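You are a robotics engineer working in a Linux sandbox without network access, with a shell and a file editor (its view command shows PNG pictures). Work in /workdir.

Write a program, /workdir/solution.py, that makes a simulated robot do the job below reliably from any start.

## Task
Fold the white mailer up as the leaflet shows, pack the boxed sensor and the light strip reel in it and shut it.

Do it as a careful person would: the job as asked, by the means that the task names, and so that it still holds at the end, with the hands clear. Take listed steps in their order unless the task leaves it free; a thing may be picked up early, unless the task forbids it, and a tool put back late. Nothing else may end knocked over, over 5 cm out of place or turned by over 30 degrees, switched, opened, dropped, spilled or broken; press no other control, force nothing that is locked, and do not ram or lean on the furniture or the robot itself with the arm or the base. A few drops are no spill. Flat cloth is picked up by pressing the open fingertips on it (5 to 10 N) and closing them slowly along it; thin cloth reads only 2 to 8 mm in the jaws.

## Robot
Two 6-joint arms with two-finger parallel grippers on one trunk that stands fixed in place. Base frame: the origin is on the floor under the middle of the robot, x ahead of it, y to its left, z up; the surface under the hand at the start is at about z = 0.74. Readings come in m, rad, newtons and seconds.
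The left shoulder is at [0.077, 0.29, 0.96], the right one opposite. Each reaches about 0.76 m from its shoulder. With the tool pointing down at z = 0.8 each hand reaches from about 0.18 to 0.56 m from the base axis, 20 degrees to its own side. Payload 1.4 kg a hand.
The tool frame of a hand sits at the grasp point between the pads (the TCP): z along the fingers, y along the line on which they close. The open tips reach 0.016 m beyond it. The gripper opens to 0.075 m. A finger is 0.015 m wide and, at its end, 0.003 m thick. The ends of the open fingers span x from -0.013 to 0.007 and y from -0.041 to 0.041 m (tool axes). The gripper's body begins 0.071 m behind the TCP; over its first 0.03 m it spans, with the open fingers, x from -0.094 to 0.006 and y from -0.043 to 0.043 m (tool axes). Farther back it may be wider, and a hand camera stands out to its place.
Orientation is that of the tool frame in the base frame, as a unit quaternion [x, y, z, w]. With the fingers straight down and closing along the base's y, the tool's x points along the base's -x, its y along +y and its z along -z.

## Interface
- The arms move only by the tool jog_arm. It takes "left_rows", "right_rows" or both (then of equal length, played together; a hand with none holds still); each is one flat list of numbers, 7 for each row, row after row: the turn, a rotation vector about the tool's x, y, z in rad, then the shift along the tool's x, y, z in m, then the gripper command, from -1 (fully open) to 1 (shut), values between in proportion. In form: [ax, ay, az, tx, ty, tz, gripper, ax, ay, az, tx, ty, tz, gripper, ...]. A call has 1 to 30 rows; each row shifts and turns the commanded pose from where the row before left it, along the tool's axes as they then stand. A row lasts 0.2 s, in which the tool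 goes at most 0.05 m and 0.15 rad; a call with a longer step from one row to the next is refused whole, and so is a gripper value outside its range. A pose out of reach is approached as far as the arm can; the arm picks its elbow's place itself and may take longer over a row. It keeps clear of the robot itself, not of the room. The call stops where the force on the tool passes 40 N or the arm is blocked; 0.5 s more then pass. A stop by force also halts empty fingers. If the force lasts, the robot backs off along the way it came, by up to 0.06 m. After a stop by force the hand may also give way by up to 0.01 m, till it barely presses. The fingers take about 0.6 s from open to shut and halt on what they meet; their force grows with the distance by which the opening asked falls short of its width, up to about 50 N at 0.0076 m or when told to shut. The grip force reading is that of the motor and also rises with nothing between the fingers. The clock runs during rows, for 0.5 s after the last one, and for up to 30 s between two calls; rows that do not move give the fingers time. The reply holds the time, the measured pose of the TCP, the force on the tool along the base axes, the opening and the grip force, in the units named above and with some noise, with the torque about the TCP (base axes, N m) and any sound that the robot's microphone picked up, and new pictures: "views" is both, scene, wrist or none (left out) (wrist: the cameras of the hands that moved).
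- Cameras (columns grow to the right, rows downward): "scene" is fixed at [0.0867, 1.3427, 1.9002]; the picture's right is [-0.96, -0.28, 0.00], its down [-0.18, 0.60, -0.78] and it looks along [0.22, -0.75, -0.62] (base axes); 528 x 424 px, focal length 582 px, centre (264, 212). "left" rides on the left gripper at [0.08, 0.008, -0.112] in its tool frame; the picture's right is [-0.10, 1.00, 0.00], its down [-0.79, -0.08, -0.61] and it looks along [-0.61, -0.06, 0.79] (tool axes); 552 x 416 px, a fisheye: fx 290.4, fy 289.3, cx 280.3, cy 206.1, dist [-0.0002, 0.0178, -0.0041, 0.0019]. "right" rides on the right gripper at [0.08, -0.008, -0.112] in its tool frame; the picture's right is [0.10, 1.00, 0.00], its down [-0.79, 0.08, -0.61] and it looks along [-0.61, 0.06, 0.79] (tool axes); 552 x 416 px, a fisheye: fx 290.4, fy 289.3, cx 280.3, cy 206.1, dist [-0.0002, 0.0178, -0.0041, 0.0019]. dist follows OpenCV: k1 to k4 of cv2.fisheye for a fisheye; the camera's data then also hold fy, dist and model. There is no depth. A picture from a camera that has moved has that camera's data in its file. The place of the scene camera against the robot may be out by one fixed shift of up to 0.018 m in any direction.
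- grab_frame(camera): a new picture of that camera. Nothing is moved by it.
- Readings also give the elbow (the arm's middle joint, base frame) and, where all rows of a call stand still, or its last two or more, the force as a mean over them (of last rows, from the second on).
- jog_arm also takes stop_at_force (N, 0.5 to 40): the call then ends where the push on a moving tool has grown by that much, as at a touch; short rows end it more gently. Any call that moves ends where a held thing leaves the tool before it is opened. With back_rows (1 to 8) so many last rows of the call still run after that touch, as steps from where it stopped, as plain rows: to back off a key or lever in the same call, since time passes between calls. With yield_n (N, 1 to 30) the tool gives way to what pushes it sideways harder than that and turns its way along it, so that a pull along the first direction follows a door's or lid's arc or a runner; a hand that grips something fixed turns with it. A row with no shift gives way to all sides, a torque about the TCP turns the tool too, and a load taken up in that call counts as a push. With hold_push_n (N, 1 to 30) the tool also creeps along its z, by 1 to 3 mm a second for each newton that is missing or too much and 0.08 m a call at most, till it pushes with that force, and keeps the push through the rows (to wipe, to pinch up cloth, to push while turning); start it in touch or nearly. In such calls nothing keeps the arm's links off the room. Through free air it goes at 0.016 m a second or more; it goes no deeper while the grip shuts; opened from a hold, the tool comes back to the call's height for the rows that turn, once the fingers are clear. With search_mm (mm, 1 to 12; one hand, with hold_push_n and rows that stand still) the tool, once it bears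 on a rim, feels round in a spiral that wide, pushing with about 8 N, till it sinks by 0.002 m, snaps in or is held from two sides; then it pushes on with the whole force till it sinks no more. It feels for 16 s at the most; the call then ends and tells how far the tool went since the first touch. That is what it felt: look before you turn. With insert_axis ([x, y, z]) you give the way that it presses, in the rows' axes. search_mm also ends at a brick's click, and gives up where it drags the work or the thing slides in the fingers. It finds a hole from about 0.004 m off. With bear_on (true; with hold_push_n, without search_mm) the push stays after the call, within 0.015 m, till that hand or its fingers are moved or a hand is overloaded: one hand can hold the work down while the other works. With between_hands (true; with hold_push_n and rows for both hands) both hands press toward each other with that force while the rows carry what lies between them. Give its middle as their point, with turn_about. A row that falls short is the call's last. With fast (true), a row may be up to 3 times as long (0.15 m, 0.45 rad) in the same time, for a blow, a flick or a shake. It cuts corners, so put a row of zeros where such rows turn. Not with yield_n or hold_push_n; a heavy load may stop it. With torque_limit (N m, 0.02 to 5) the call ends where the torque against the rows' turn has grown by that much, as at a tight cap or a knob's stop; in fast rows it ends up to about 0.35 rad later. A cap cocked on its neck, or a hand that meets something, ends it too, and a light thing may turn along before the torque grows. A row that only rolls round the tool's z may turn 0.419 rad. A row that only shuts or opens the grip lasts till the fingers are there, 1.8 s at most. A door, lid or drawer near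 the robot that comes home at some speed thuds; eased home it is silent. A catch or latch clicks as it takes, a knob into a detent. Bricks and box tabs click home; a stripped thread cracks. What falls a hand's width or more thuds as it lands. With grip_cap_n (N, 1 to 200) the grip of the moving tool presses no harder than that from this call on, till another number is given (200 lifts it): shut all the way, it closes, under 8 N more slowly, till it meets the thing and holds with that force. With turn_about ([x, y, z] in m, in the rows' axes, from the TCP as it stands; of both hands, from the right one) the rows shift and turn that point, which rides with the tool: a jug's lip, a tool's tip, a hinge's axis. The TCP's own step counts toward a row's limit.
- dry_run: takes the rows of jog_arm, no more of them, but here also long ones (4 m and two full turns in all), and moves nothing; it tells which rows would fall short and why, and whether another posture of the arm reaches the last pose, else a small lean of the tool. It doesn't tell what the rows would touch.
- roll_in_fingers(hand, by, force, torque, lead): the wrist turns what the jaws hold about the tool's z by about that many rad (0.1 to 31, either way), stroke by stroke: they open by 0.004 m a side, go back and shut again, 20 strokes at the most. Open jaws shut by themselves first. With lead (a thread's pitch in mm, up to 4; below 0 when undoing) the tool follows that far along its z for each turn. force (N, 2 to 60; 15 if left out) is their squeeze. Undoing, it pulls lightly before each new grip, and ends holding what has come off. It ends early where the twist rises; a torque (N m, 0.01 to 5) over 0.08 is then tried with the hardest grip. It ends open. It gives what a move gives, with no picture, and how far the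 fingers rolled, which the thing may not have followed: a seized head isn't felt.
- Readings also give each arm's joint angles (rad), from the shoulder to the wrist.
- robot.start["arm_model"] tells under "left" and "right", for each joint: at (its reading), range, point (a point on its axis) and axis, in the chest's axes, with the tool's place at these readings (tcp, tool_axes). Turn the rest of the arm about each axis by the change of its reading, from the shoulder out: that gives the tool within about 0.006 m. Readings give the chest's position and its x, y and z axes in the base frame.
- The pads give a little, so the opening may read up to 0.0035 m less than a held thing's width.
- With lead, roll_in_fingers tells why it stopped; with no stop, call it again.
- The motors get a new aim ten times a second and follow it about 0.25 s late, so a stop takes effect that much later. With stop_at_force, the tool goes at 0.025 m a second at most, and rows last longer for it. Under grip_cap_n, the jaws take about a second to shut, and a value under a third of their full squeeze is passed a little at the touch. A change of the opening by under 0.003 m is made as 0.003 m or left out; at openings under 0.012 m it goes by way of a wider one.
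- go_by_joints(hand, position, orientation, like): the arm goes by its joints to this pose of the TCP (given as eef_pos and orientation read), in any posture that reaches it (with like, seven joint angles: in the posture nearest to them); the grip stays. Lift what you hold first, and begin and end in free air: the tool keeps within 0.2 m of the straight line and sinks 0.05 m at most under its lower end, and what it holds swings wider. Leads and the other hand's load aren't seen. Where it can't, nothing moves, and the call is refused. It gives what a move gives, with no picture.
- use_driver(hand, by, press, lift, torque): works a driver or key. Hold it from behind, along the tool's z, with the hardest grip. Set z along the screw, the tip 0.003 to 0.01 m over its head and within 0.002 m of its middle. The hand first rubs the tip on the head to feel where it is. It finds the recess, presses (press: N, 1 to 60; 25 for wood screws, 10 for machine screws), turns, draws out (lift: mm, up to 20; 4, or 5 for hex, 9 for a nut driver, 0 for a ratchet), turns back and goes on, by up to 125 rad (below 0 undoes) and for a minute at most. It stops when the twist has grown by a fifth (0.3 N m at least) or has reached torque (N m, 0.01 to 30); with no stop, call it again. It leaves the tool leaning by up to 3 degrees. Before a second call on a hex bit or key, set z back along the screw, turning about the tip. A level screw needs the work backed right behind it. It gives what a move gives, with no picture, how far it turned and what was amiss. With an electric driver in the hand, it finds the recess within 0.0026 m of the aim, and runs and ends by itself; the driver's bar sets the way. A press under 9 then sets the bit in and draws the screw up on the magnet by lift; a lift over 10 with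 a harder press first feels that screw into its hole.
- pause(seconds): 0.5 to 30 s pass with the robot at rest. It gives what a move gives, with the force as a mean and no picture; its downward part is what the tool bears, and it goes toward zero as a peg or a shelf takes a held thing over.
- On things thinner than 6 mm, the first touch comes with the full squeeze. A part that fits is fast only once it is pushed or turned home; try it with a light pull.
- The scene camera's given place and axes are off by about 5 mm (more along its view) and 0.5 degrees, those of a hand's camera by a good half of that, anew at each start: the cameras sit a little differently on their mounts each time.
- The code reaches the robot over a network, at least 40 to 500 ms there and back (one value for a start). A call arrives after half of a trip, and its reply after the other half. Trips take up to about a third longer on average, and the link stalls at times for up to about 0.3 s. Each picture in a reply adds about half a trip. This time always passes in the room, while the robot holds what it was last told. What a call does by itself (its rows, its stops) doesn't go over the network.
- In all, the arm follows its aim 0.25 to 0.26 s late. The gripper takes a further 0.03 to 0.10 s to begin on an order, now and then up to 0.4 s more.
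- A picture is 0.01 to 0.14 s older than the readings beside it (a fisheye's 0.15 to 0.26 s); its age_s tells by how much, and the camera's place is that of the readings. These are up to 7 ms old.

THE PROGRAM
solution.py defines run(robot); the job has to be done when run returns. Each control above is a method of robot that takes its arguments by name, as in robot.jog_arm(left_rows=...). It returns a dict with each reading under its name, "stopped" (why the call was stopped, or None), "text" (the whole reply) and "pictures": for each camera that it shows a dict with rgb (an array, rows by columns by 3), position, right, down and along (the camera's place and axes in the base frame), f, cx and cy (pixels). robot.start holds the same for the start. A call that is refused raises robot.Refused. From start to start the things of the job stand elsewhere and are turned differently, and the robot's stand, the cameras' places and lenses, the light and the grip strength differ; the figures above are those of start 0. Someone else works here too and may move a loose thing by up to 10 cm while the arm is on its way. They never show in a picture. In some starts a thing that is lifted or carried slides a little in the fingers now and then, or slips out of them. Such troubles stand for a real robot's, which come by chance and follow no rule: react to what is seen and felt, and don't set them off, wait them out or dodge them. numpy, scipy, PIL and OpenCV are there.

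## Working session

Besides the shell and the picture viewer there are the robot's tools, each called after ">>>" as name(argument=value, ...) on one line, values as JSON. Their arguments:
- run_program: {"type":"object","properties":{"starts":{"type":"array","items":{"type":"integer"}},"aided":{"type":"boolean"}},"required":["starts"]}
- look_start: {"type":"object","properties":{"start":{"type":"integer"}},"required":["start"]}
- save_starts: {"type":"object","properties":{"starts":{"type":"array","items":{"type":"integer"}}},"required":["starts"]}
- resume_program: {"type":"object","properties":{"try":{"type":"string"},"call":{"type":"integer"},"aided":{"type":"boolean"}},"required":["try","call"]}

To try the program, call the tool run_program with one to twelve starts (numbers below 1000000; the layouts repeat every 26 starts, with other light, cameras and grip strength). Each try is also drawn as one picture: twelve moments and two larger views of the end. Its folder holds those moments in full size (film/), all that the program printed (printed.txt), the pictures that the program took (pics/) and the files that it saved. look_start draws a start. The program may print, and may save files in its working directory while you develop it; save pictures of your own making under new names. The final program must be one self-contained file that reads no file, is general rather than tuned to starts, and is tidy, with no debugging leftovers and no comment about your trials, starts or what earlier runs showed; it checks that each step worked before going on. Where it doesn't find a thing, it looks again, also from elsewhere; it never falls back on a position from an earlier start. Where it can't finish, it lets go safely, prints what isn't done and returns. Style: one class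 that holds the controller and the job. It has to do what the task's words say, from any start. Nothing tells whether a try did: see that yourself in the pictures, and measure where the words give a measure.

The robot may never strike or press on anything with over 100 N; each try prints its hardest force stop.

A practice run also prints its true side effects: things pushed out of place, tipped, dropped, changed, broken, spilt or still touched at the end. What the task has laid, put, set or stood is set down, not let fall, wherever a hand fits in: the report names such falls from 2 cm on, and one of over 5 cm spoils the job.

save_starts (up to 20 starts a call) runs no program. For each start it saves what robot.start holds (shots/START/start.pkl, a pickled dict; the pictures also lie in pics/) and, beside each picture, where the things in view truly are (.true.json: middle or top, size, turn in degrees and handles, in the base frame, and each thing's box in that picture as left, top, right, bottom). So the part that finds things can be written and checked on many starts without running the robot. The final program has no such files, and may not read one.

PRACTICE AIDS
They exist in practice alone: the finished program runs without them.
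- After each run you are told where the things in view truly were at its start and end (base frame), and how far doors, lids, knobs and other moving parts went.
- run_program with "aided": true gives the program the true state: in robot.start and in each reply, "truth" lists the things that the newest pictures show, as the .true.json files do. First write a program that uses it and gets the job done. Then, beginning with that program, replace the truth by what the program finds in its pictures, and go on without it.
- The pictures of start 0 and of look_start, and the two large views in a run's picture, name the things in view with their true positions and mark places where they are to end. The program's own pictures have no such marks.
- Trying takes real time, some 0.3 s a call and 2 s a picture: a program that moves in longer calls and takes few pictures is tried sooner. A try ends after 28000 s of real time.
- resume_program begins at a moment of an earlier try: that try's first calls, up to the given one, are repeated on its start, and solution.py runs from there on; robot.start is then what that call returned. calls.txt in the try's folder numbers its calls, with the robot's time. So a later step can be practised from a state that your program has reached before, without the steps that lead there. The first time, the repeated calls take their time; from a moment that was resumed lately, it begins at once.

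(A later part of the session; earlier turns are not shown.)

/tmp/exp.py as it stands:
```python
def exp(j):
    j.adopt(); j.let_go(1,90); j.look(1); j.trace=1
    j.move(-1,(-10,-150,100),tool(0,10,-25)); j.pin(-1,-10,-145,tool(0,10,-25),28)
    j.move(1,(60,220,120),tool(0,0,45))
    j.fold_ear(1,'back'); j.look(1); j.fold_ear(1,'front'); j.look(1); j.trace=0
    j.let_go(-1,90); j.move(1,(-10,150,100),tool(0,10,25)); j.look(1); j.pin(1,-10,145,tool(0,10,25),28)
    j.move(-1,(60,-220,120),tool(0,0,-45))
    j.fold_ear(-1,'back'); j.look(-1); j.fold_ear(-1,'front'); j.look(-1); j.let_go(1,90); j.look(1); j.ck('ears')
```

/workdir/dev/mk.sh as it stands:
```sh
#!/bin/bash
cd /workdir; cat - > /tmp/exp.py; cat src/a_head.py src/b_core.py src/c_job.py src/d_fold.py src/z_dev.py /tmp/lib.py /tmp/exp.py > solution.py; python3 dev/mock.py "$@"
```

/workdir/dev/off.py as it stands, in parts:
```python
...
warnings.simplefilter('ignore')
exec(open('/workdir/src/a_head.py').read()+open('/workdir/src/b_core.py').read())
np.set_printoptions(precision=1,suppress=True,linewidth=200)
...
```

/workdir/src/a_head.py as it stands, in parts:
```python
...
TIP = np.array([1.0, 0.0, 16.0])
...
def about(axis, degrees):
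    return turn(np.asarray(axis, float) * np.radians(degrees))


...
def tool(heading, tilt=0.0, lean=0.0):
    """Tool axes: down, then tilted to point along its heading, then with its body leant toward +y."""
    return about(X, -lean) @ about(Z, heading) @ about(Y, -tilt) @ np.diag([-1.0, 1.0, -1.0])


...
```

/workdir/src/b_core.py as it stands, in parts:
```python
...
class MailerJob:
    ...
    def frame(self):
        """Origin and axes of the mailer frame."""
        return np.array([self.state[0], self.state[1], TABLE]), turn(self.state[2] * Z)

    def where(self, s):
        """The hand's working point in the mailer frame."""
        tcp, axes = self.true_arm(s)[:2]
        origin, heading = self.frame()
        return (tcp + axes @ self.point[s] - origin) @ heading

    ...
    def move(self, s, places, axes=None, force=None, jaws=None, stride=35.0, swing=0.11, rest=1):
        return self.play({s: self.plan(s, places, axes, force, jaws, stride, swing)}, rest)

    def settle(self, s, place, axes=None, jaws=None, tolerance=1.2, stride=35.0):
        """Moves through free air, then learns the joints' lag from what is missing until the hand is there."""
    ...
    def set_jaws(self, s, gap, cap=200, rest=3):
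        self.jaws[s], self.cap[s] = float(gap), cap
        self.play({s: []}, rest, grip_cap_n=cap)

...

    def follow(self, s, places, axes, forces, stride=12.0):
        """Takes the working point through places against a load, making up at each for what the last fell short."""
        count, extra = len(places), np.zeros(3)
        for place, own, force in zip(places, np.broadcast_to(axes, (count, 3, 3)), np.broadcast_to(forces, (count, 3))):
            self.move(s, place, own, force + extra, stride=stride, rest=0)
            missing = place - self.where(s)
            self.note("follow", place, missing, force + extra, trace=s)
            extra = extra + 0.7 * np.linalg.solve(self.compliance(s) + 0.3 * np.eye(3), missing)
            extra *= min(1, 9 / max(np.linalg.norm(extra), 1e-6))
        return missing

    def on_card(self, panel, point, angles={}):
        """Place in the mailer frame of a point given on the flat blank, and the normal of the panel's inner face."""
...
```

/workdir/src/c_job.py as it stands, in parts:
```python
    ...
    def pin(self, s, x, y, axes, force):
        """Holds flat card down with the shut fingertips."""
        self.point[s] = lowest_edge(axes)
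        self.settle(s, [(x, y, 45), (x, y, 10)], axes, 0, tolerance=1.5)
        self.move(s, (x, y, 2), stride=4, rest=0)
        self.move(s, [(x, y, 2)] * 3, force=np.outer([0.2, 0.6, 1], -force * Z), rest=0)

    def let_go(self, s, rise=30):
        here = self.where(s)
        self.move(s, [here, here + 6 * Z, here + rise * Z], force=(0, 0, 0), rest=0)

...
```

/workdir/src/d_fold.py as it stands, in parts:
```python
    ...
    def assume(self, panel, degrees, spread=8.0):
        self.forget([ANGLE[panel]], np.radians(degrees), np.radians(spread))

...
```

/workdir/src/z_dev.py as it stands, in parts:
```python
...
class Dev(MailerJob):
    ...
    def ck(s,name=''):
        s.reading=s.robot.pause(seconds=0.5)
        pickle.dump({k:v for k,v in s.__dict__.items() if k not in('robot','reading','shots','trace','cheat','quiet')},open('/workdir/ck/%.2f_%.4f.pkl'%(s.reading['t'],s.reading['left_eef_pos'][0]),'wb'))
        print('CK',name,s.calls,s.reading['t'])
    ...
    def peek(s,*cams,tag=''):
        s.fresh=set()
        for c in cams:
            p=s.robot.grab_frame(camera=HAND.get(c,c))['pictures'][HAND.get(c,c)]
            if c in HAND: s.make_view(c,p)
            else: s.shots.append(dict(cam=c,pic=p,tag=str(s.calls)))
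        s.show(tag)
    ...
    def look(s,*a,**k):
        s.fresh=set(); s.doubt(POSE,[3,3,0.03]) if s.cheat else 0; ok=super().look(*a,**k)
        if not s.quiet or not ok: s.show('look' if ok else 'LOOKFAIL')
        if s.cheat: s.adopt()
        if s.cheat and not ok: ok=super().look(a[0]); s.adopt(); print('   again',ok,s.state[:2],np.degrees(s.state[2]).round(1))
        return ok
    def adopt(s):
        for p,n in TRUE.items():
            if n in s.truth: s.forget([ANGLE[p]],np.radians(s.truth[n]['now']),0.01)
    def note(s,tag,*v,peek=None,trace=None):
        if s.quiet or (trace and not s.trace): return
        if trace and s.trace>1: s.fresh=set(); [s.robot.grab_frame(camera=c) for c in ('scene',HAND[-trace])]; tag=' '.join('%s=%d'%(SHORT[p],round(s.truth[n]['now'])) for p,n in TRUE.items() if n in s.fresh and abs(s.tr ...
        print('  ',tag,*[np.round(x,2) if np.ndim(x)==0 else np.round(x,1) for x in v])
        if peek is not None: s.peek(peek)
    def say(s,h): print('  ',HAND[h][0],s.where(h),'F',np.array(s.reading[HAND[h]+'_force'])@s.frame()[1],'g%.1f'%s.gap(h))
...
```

```bash
cd /workdir; cat >> src/d_fold.py <<'E'

    def side_path(self, s, angles, push=2.3):
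        """Places, tool axes and forces with which the jaws, as a fork round the inner wall, swing the outer wall."""
        path = []
        for angle in angles:
            inner = np.interp(angle, [0, 40], [45, 10])
            place = self.on_card(("inner", s), (-5, s * 178, -1.5), {("outer", s): angle, ("top", s): 0, ("inner", s): inner})[0]
            path.append((place, tool(0, 15, s * (90 - angle - inner)), push * about(X, s * angle) @ Z))
        return zip(*path)

    def raise_side(self, s):
        shovel = tool(0, 15, s * 45)
        self.point[s] = TIP + s * 22.5 * Y
        self.settle(s, [(-5, s * 240, 40), (-5, s * 232, 9)], shovel, 45, tolerance=2)
        self.move(s, (-5, s * 225, 3), force=-1 * Z, rest=0)
        self.follow(s, [(-5, s * 205, 3), (-5, s * 187, 3)], shovel, (0, -s * 2, -1), stride=6)
        self.point[s] = TIP + s * 4.5 * Y
        self.move(s, (-5, s * 176, 10), force=(0, -s * 2, 0), jaws=9, stride=2)
        self.follow(s, *self.side_path(s, [5, 14, 26, 42, 58, 74, 88]))
        self.note("peak", peek=-s)
        self.follow(s, *self.side_path(s, [66, 44], push=0.4))
        self.assume(("outer", s), 42)
        self.assume(("inner", s), 15)
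        self.move(s, self.where(s) - 75 * self.frame()[1].T @ self.aim[s][1][:, 2], force=(0, 0, 0), jaws=25)

    def roll_path(self, s):
        """Places of the inner fingertip, tool axes, forces and openings for rolling the inner wall over and down."""
        path = []
        for angle in (55, 72, 88):
            place, normal = self.on_card(("inner", s), (-5, s * 205, -4), {("outer", s): angle, ("top", s): 0, ("inner", s): 15})
            path.append((place, tool(0, 15, s * 42), 1.8 * normal, 40))
        for angle, lean in (35, 42), (55, 42), (75, 42), (95, 40), (115, 32), (135, 22), (152, 12):
            top = np.interp(angle, [115, 180], [0, 70])
            place, normal = self.on_card(("inner", s), (-5, s * 209, -3), {("outer", s): 90, ("top", s): top, ("inner", s): angle - top})
            path.append((place, tool(0, 15, s * lean), 4 * normal * (1 if angle < 80 else Z), min(70, (96 - s * place[1]) / np.cos(np.radians(lean)) + 45 * (angle < 60))))
        return path
E
python3 - <<'E'
p='/workdir/src/b_core.py'; t=open(p).read()
t=t.replace("def follow(self, s, places, axes, forces, stride=12.0):","def follow(self, s, places, axes, forces, jaws=None, finger=0, stride=12.0):")
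t=t.replace("""        for place, own, force in zip(places, np.broadcast_to(axes, (count, 3, 3)), np.broadcast_to(forces, (count, 3))):
            self.move(s, place, own, force + extra, stride=stride, rest=0)
""","""        gaps = np.broadcast_to(self.jaws[s] if jaws is None else jaws, count)
        for place, own, force, gap in zip(places, np.broadcast_to(axes, (count, 3, 3)), np.broadcast_to(forces, (count, 3)), gaps):
            if finger:
                self.point[s] = TIP + finger * gap / 2 * Y
            self.move(s, place, own, force + extra, gap, stride, rest=0)
""")
open(p,'w').write(t)
E
dev/mk.sh ck403.1 <<'E'
def exp(j):
    j.adopt(); j.look(-1); j.look(1); j.trace=0
    j.move(-1,(-15,-45,110),tool(0,20,-10)); j.move(1,(-5,240,100),tool(0,15,45)); j.pin(-1,-15,-45,tool(0,20,-10),25)
    j.raise_side(1); j.look(1); j.ck('raised')
    P,A,F,G=zip(*j.roll_path(1)); j.point[1]=TIP-20*Y
    p0=j.on_card(('inner',1),(-5,205,-20))[0]
    j.move(1,[p0-60*A[0][:,2]+[0,15,-10],p0],A[0],jaws=40); j.trace=2
    j.follow(1,P,A,F,G,finger=-1); j.peek(1,-1); j.ck('rolled')
    j.point[1]=TIP+5*Y; j.move(1,(-5,95,16),tool(0,15,0),(0,0,-2),jaws=10,stride=2); j.say(1); j.peek(1,-1)
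    j.set_jaws(1,0,30,5); j.say(1); j.peek(1,-1); j.ck('squeezed')
    j.set_jaws(1,40); j.let_go(1,100); j.peek(1,-1)
E
```

```text
4:raise_side l Li=0
8: l Li=1 Lfe=4
9: l Lfe=2
mock t=49
```

>>> resume_program(try="041_start11", call=304, aided=true)

```text
start 11: the program ran to its end; ended at 464 s after 75 calls; force stops 0; side effects: kit mailer is still touched; picture: runs/042_start11/film.png
truly, at the start (base frame, m): white mailer middle [0.413, 0.002, 0.741], turned -74.0 degrees; boxed sensor middle [0.352, 0.436, 0.749], turned -175.0 degrees; white mailer inside top [0.417, 0.003, 0.743], turned -74.0 degrees; light strip reel middle [0.461, -0.386, 0.748], turned -156.0 degrees; white mailer right front ear middle [0.36, -0.132, 0.741], turned to -0.0 degrees (shut 90.0, open 0.0); white mailer right outer wall middle [0.447, -0.118, 0.741], turned to -0.0 degrees (shut 90.0, open 0.0); white mailer right wall top middle [0.456, -0.152, 0.741], turned to 0.0 degrees (shut 90.0, open 0.0); white mailer right inner wall middle [0.465, -0.185, 0.741], turned to 0.0 degrees (shut 90.0, open 0.0); white mailer left inner wall middle [0.361, 0.189, 0.741], turned to 0.0 degrees (shut 90.0, open 0.0); white mailer left wall top middle [0.37, 0.156, 0.741], turned to 0.0 degrees (shut 90.0, open 0.0); white mailer front wall middle [0.329, -0.021, 0.741], turned to 0.0 degrees (shut 90.0, open 0.0); white mailer left outer wall middle [0.379, 0.123, 0.741], turned to -0.0 degrees (shut 90.0, open 0.0); white mailer left front ear middle [0.299, 0.09, 0.741], turned to -0.0 degrees (shut 90.0, open 0.0); white mailer left back ear middle [0.466, 0.136, 0.741], turned to 0.0 degrees (shut 90.0, open 0.0); white mailer right back ear middle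 [0.527, -0.085, 0.741], turned to 0.0 degrees (shut 90.0, open 0.0); white mailer back wall middle [0.498, 0.026, 0.741], turned to -0.0 degrees (shut 90.0, open 0.0)
truly, at the end (base frame, m): white mailer middle [0.397, 0.004, 0.741], turned -82.0 degrees; boxed sensor middle [0.352, 0.436, 0.749], turned -175.0 degrees; white mailer inside top [0.401, 0.005, 0.743], turned -82.0 degrees; light strip reel middle [0.461, -0.386, 0.748], turned -156.0 degrees; white mailer front wall middle [0.329, -0.006, 0.77], turned to 66.9 degrees (shut 90.0, open 0.0); white mailer right outer wall middle [0.414, -0.12, 0.742], turned to 0.0 degrees (shut 90.0, open 0.0); white mailer right front ear middle [0.348, -0.119, 0.77], turned to 6.6 degrees (shut 90.0, open 0.0); white mailer right back ear middle [0.458, -0.088, 0.779], turned to 67.7 degrees (shut 90.0, open 0.0); white mailer left inner wall middle [0.38, 0.12, 0.82], turned to 67.3 degrees (shut 90.0, open 0.0); white mailer back wall middle [0.466, 0.014, 0.77], turned to 65.3 degrees (shut 90.0, open 0.0); white mailer right wall top middle [0.419, -0.154, 0.742], turned to 0.7 degrees (shut 90.0, open 0.0); white mailer left wall top middle [0.378, 0.138, 0.793], turned to 11.7 degrees (shut 90.0, open 0.0); white mailer left front ear middle [0.338, 0.093, 0.779], turned to 75.3 degrees (shut 90.0, open 0.0); white mailer left lid wing middle [0.485, 0.123, 0.85], turned to 3.4 degrees (shut 90.0, open 0.0); white mailer left back ear middle [0.43, 0.109, 0.779], turned to 68.0 degrees (shut 90.0, open 0.0); white mailer left outer wall middle [0.381, 0.117, 0.766], turned to 50.1 degrees (shut 90.0, open 0.0)
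truly, parts that move: white mailer right front ear turns from 90 (shut) to 0 (open) degrees: -0 at the start, -0.8 to 18.9 on the way, 6.6 at the end; white mailer right outer wall turns from 90 (shut) to 0 (open) degrees: -0 at the start, -0.1 to 2.3 on the way, 0 at the end; white mailer right wall top turns from 90 (shut) to 0 (open) degrees: 0 at the start, 0 to 1.2 on the way, 0.7 at the end; white mailer right inner wall turns from 90 (shut) to 0 (open) degrees: 0 at the start, 0 to 20.6 on the way, 20.2 at the end; white mailer left inner wall turns from 90 (shut) to 0 (open) degrees: 0 at the start, 0 to 119.4 on the way, 67.3 at the end; white mailer left wall top turns from 90 (shut) to 0 (open) degrees: 0 at the start, 0 to 26.9 on the way, 11.7 at the end; white mailer front wall turns from 90 (shut) to 0 (open) degrees: 0 at the start, 0 to 95.4 on the way, 66.9 at the end; white mailer left outer wall turns from 90 (shut) to 0 (open) degrees: -0 at the start, -3.3 to 90.3 on the way, 50.1 at the end
  #0 look F=71(72) B=65(65) Lfe=75(75) Lbe=64(64) Li=20(20) Lw=3(3) Rfe=7(7) Rbe=68(68) Ri=20(20) | 400 8 8.1 d [-3.9 -3.8] -0.1 
  #1 look F=71(72) B=65(65) Lfe=75(75) Lbe=64(64) Li=20(20) Lw=3(3) Rfe=7(7) Rbe=68(68) Ri=20(20) | 397 6 8.2 d [-1.1 -1.8] -0.2 
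   peak
  #2  F=67 B=65 Lfe=86 Lbe=85 Lo=81 Lt=3 Li=24 Lw=3 Rfe=7 Rbe=68 | 397 6 8.2 d [-1.1 -1.8] -0.2 
  #3 look F=67(70) B=65(65) Lfe=75(75) Lo=37(40) Lt=1(1) Li=19(15) Rfe=7(7) Rbe=68(68) Ri=20(20) | 392 8 8.0 d [ 3.9 -4. ] 0.0 
CK raised 332 434.9
   Lbe=70 Lo=54 Li=23 [ -5.  151.4  96.8] [ 1.6  5.9 -4.8] [ 0.  -1.7  0.6]
   Lbe=77 Lo=65 Li=27 [ -5.  121.  109.6] [ 2.4  2.4 -0.2] [ 0.1 -0.5 -0.1]
   Lfe=83 Lbe=83 Lo=77 Lt=5 Li=30 [ -5.   90.1 113.1] [ 0.  -2.4  0. ] [ 0.2  0.4 -0.3]
   Lfe=86 Lbe=86 Lo=83 Lt=9 Li=40 [ -5.   69.3 110.7] [3.4 0.3 2.8] [ 0.4 -2.2 -2.8]
   Lfe=90 Lbe=90 Lo=90 Lt=11 Li=44 [ -5.   57.3 100.2] [ 2.4 -2.2  3.8] [ 0.6 -0.6 -3.2]
   Lfe=91 Lbe=91 Lo=90 Lt=14 Li=64 [-5.  49.6 86.2] [ 1.3 -4.1  6. ] [ 0.7  0.5 -3.4]
   Lfe=91 Lbe=91 Lo=90 Lt=14 Li=90 [-5.  47.2 70.4] [ 0.8 -5.2  5.2] [ 0.6  1.2 -2.9]
   Lfe=89 Lbe=89 Lo=88 Lt=11 Li=105 [-5.  50.3 54.7] [-2.6  1.6 -2.9] [ 0.6  0.4 -2.3]
   !! 358 ['stopped in row 2 (left hand): the held thing left the tool; the commanded pose is now the measured one']
   Lfe=89 Lbe=89 Lo=90 Lt=9 Li=119 [-5.  56.1 40.6] [-2.9  3.3 -4.8] [ 0.5  0.3 -1.8]
   Lfe=90 Lbe=90 Lo=90 Lt=15 Li=118 [-5.  64.6 30.7] [ -2.9   6.1 -11.9] [ 0.5  0.2 -1.8]
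  #5  F=66 B=65 Lfe=90 Lbe=90 Lo=90 Lt=16 Li=117 Lw=3 Rfe=7 Rbe=68 | 392 8 8.0 d [ 4.9 -4. ] 0.0 
CK rolled 367 453.2
   l [-2.4 80.9 36.9] F [-4.1  8.1 13.6] g30.4
  #7  F=67 B=65 Lfe=89 Lbe=90 Lo=90 Lt=26 Li=113 Lw=3 Rfe=7 Rbe=68 | 392 8 8.0 d [ 4.9 -4. ] 0.0 
   l [-2.3 80.4 38.2] F [-3.   6.  12.9] g32.2
  #9  F=67 B=65 Lfe=89 Lbe=89 Lo=89 Lt=27 Li=110 Lw=3 Rfe=7 Rbe=68 | 392 8 8.0 d [ 4.9 -4. ] 0.0 
CK squeezed 374 458.8
   !! 376 ['stopped in row 5 (left hand): the held thing left the tool; the commanded pose is now the measured one']
  #11  F=67 B=65 Lfe=75 Lbe=68 Lo=50 Lt=12 Li=67 Lw=3 Rfe=7 Rbe=68 | 392 8 8.0 d [ 4.9 -4. ] 0.0
```

```bash
cd /workdir; ls; ls src dev; wc -l src/*.py; cat src/a_head.py
```

```text
ck
dev
pics
runs
shots
solution.py
src
start0
dev:
base0.py
base1.py
cal1.py
cal2.py
cam.py
flat.py
kin.py
kin0.py
lag.py
layouts.py
mk.sh
mock.py
off.py
stiff.py
t1.py
view.py
zoom.py

src:
a_head.py
b_core.py
c_job.py
d_fold.py
z_dev.py
  218 src/a_head.py
  404 src/b_core.py
  167 src/c_job.py
  121 src/d_fold.py
   74 src/z_dev.py
  984 total
"""Folds the white mailer, packs the boxed sensor and the light strip reel, and shuts it.

Lengths are in mm, forces in N. A hand is named by its side: +1 left, -1 right.
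The mailer frame sits on the table under the middle of the mailer's floor, with x toward the lid.
"""
import re

import cv2
import numpy as np
from scipy.spatial.transform import Rotation

HAND = {1: "left", -1: "right"}
TABLE = 740.0
X, Y, Z = np.eye(3)

# Arm: joint ranges, joint stiffness (N mm / rad), link lengths, and the lag of a joint moving down / up.
LIMITS = np.array([[-2.583, 3.019], [-1.536, 2.059], [0.035, 3.054], [-1.536, 1.536], [0.035, 3.107], [-2.059, 2.059]])
STIFFNESS = np.array([80e3, 80e3, 80e3, 10e3, 10e3, 10e3])
UPPER_ARM, FOREARM, FOREARM_BEND = 264.0, np.hypot(245, 60), np.arctan2(60, 245)
LAG = np.array([[-6, -16, -22, -15, -13, -12], [6, 22, 10, 15, 13, 12]]) / 1000
TIP = np.array([1.0, 0.0, 16.0])

# Blank: panel -> (parent, point on its crease, direction from the crease to its free edge, outline).
# An outline starts and ends on the crease. Panels come in pairs where the name has a side.
CARD = 3.0
MIDDLE_PANELS = {
    "floor": (None, (0, 0), (1, 0), [(-56.5, 0), (-56.5, 93.2), (56.5, 93.2), (56.5, 0)]),
    "front": ("floor", (-56.5, 0), (-1, 0), [(-56.5, 0), (-56.5, 90), (-119, 90), (-119, 10.5), (-113.5, 9), (-108.5, 0)]),
    "back": ("floor", (56.5, 0), (1, 0), [(56.5, 0), (56.5, 90), (119.8, 90), (119.8, 0)]),
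    "lid": ("back", (119.8, 0), (1, 0), [(119.8, 0), (119.8, 82), (229.5, 82), (229.5, 0)]),
    "tuck": ("lid", (229.5, 0), (1, 0), [(229.5, 0), (229.5, 77.5), (268, 77.5), (277, 75), (284, 68.5), (286.5, 59.5), (286.5, 0)]),
}
SIDE_PANELS = {
    "front ear": ("front", (0, 90), [(-59.5, 90), (-59.5, 138), (-62, 141.5), (-101, 141.5), (-114.5, 118), (-117.5, 90)]),
    "back ear": ("back", (0, 90), [(59.5, 90), (59.5, 138), (62, 141.5), (101, 141.5), (114.5, 118), (117.5, 90)]),
    "outer": ("floor", (0, 93.2), [(-57.5, 93.2), (-57.5, 156.2), (57.5, 156.2), (57.5, 93.2)]),
    "top": ("outer", (0, 156.2), [(-53.5, 156.2), (-53.5, 163.1), (53.5, 163.1), (53.5, 156.2)]),
    "inner": ("top", (0, 163.1), [(-53.2, 163.1), (-50.5, 223.5), (-41, 223.5), (-40, 225.5), (-20, 225.5), (-19, 223.5),
                                  (19, 223.5), (20, 225.5), (40, 225.5), (41, 223.5), (50.5, 223.5), (53.2, 163.1)]),
    "wing": ("lid", (0, 82), [(121.5, 82), (127, 100), (137, 114), (150, 126), (168, 136), (205, 136), (221, 82)]),
}

# Pairs of opposite nooks in the blank's outline, each as a place for a fingertip and the way that it opens.
CAGES = [pair for s in (1, -1) for pair in (
    [((-65, s * 149), (-1, s)), ((65, -s * 149), (1, -s))],
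    [((-65, s * 149), (-1, s)), ((123.5, -s * 112), (0.2, -s * 1.8))],
    [((-116, 0), (-1.4, 0)), ((65, s * 149), (1, s))],
)] + [[((123.5, 112), (0.2, 1.8)), ((123.5, -112), (0.2, -1.8))]]


def turn(vector):
    """Rotation matrix of a rotation vector."""
    return Rotation.from_rotvec(vector).as_matrix()


def rotvec(matrix):
    return Rotation.from_matrix(matrix).as_rotvec()


def about(axis, degrees):
    return turn(np.asarray(axis, float) * np.radians(degrees))


def unit(v):
    return v / np.maximum(np.linalg.norm(v, axis=-1, keepdims=True), 1e-9)


def tool(heading, tilt=0.0, lean=0.0):
    """Tool axes: down, then tilted to point along its heading, then with its body leant toward +y."""
    return about(X, -lean) @ about(Z, heading) @ about(Y, -tilt) @ np.diag([-1.0, 1.0, -1.0])


def lowest_edge(axes):
    """The point of the fingertips that meets a level surface first, in the tool frame."""
    return TIP - 6 * X * np.sign(axes[2, 0]) * (abs(axes[2, 0]) > 0.05)


def forward(s, q):
    """TCP, tool axes, and a point on and the direction of each joint axis."""
    points = np.array([[60, 0, 960], [80, 0, 960], [80, 0, 1224], [325, 0, 1284], [325, 0, 1210], [325, 0, 1170]]) + 300.0 * s * Y
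    axes = np.array([-s * Z, Y, Y, Y, s * X, s * Z])
    turns = turn(axes * (q - np.pi / 2 * np.array([0, 0, 1, 1, 1, 0]))[:, None])
    rot, shift = np.eye(3), np.zeros(3)
    for i, step in enumerate(turns):
        point = points[i].copy()
        points[i], axes[i] = rot @ point + shift, rot @ axes[i]
        shift, rot = rot @ (point - step @ point) + shift, rot @ step
    return rot @ [281, 300 * s, 1043.7] + shift, rot @ np.diag([-1.0, 1.0, -1.0]), points, axes


def inverse(s, tcp, axes):
    """Joint angles for a tool pose, and their least distance from a limit (below 0: out of reach)."""
    wrist = tcp - 166.3 * axes[:, 2] - 44 * axes[:, 0] - [60, 300 * s, 960]
    azimuth = np.arctan2(wrist[1], wrist[0])
    local = turn(-azimuth * Z) @ axes
    side = np.arcsin(np.clip(local[1, 2], -1, 1))
    pitch = np.arctan2(-local[0, 2], -local[2, 2])
    out, up = np.hypot(wrist[0], wrist[1]) - 20 + 74.1 * np.sin(pitch), wrist[2] + 74.1 * np.cos(pitch)
    cosine = (out ** 2 + up ** 2 - UPPER_ARM ** 2 - FOREARM ** 2) / (2 * UPPER_ARM * FOREARM)
    elbow = np.arccos(np.clip(cosine, -1, 1))
    shoulder = np.arctan2(out, up) - np.arctan2(FOREARM * np.sin(elbow), UPPER_ARM + FOREARM * np.cos(elbow))
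    rest = (turn(pitch * Y) @ turn(side * X)).T @ local
    q = np.array([-s * azimuth, shoulder, elbow + FOREARM_BEND, pitch + np.pi - shoulder - elbow - FOREARM_BEND,
                  np.pi / 2 + s * side, s * np.arctan2(-rest[1, 0], -rest[0, 0])])
    return q, min((q - LIMITS[:, 0]).min(), (LIMITS[:, 1] - q).min(), elbow - 0.2 if cosine < 1 else 0.8 - cosine)


def hand_parts(gap):
    """Corners of the convex parts of a hand in the tool frame: two fingers, body, camera and wrist."""
    def block(xs, ys, zs):
        return np.array([(x, y, z) for x in xs for y in ys for z in zs], float)

    parts = []
    for side in (1, -1):
        near = [(16, -5, 3), (0, -13, 4.5), (-16, -30, 9.5)]
        far = [(-16, -30, 9.5), (-55, -94, 29)]
        for sections in (near, far):
            parts.append(np.vstack([block((x, 7), (side * gap / 2, side * (gap / 2 + t)), (z,)) for z, x, t in sections]))
    return parts + [block((-94, 7), (-55, 55), (-55, -105)), block((0, 105), (-22, 22), (-105, -145)),
                    block((-80, -8), (-38, 38), (-105, -205))]


def build_blank():
    """Names, parents, creases and outlines of all panels, parents first."""
    panels = {}
    for name, (parent, point, outward, half) in MIDDLE_PANELS.items():
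        outline = [p for p in half if p[1]] + [p for p in half[-1:] if name == "front"] + [(x, -y) for x, y in half[::-1] if y]
        panels[name] = (parent, point, outward, outline)
    for s in HAND:
        for name, (parent, point, outline) in SIDE_PANELS.items():
            parent = (parent, s) if parent in SIDE_PANELS else parent
            panels[name, s] = (parent, (0, s * point[1]), (0, s), [(x, s * y) for x, y in outline])
    names = list(panels)
    parents = [names.index(p[0]) if p[0] else -1 for p in panels.values()]
    pivots = np.array([[*p[1], 0] for p in panels.values()], float)
    axes = np.cross([[*p[2], 0] for p in panels.values()], Z)
    return names, parents, pivots, axes, [np.array(p[3], float) for p in panels.values()]


PANELS, PARENT, PIVOT, CREASE, OUTLINE = build_blank()


def draw_blank():
    """Picture of the flat blank at 1 px/mm around pixel (300, 300) that holds each panel's index, or -1."""
    labels = np.full((600, 600), -1, np.int16)
    for k, outline in enumerate(OUTLINE):
        cv2.fillPoly(labels, [np.round((outline[:, ::-1] + 300) * 16).astype(np.int32)], k, shift=4)
    return labels


LABELS = draw_blank()


def sample_edges(step=5.0):
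    """Points along all panel edges of the flat blank: place, outward normal, panel, and whether the edge is cut."""
    rows = []
    for k, outline in enumerate(OUTLINE):
        sense = np.sign(cv2.contourArea(outline.astype(np.float32), oriented=True))
        for a, b in zip(outline, np.roll(outline, -1, axis=0)):
            length = np.linalg.norm(b - a)
            normal = sense * np.array([b[1] - a[1], a[0] - b[0]]) / length
            count = int(length / step)
            for p in a + (b - a) * (np.arange(count)[:, None] + 0.5) / max(count, 1):
                beyond = LABELS[tuple(np.round(p + 2 * normal + 300).astype(int))]
                joined = beyond >= 0 and (PARENT[k] == beyond or PARENT[beyond] == k)
                rows.append([*p, 0, *normal, 0, k, not joined])
    rows = np.array(rows)
    return rows[:, :3], rows[:, 3:6], rows[:, 6].astype(int), rows[:, 7] > 0


EDGE_POINT, EDGE_NORMAL, EDGE_PANEL, EDGE_CUT = sample_edges()
MOVED_BY = np.eye(len(PANELS), dtype=bool)
for _k, _parent in enumerate(PARENT[1:], 1):
    MOVED_BY[_k] |= MOVED_BY[_parent]

# Layout of the estimated state. It starts with the mailer's x, y; then comes one angle for each panel
# (the floor's is the mailer's heading); then for each arm the joint offsets, their share that changes with
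# every move, the sag of the joints under gravity, and the shift and turn of the camera on its mount.
ANGLE = {name: 2 + k for k, name in enumerate(PANELS)}
POSE = [0, 1, 2]
ARM = {s: 2 + len(PANELS) + 24 * i for i, s in enumerate(HAND)}
OFFSET, WOBBLE, SAG, MOUNT = (np.arange(6) + 6 * i for i in range(4))
STATE_SIZE = 2 + len(PANELS) + 48


def place_panels(state):
    """Rotation and shift that take each panel from the flat blank to the base frame."""
    steps = turn(CREASE * state[2:2 + len(PANELS), None])
    rots, shifts = [turn(state[2] * Z)], [np.array([state[0], state[1], TABLE + CARD / 2])]
    for k, parent in enumerate(PARENT[1:], 1):
        rots.append(rots[parent] @ steps[k])
        shifts.append(shifts[parent] + rots[parent] @ (PIVOT[k] - steps[k] @ PIVOT[k]))
    return np.array(rots), np.array(shifts)


def nearest_card(rots, shifts, eye, points):
    """For rays from the eye through the points: where they first meet card (1 is at the point, inf nowhere)."""
    origin = np.einsum("kji,kj->ki", rots, eye - shifts)[:, None]
    ray = (points - eye) @ rots
    along = -origin[..., 2] / np.where(abs(ray[..., 2]) < 1e-6, 1e-6, ray[..., 2])
    at = np.clip(origin[..., :2] + along[..., None] * ray[..., :2] + 300.5, 0, 599).astype(int)
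    hit = (LABELS[at[..., 0], at[..., 1]] == np.arange(len(PANELS))[:, None]) & (along > 0)
    return np.where(hit, along, np.inf).min(0)


def project(lens, eye, axes, points):
    """Pixels of base frame points in a fisheye picture."""
    local = (points - eye) @ axes
    radius = np.hypot(local[..., 0], local[..., 1]) + 1e-9
    angle = np.arctan2(radius, local[..., 2])
    scale = angle * np.polyval([*lens["dist"][::-1], 1], np.minimum(angle, 1.4) ** 2) / radius
    return local[..., :2] * scale[..., None] * [lens["f"], lens["fy"]] + [lens["cx"], lens["cy"]]


def pick(image, pixels):
    """Interpolated values of an image at a two-dimensional array of pixels."""
    return cv2.remap(image, pixels.astype(np.float32), None, cv2.INTER_LINEAR, borderMode=cv2.BORDER_REPLICATE)
```

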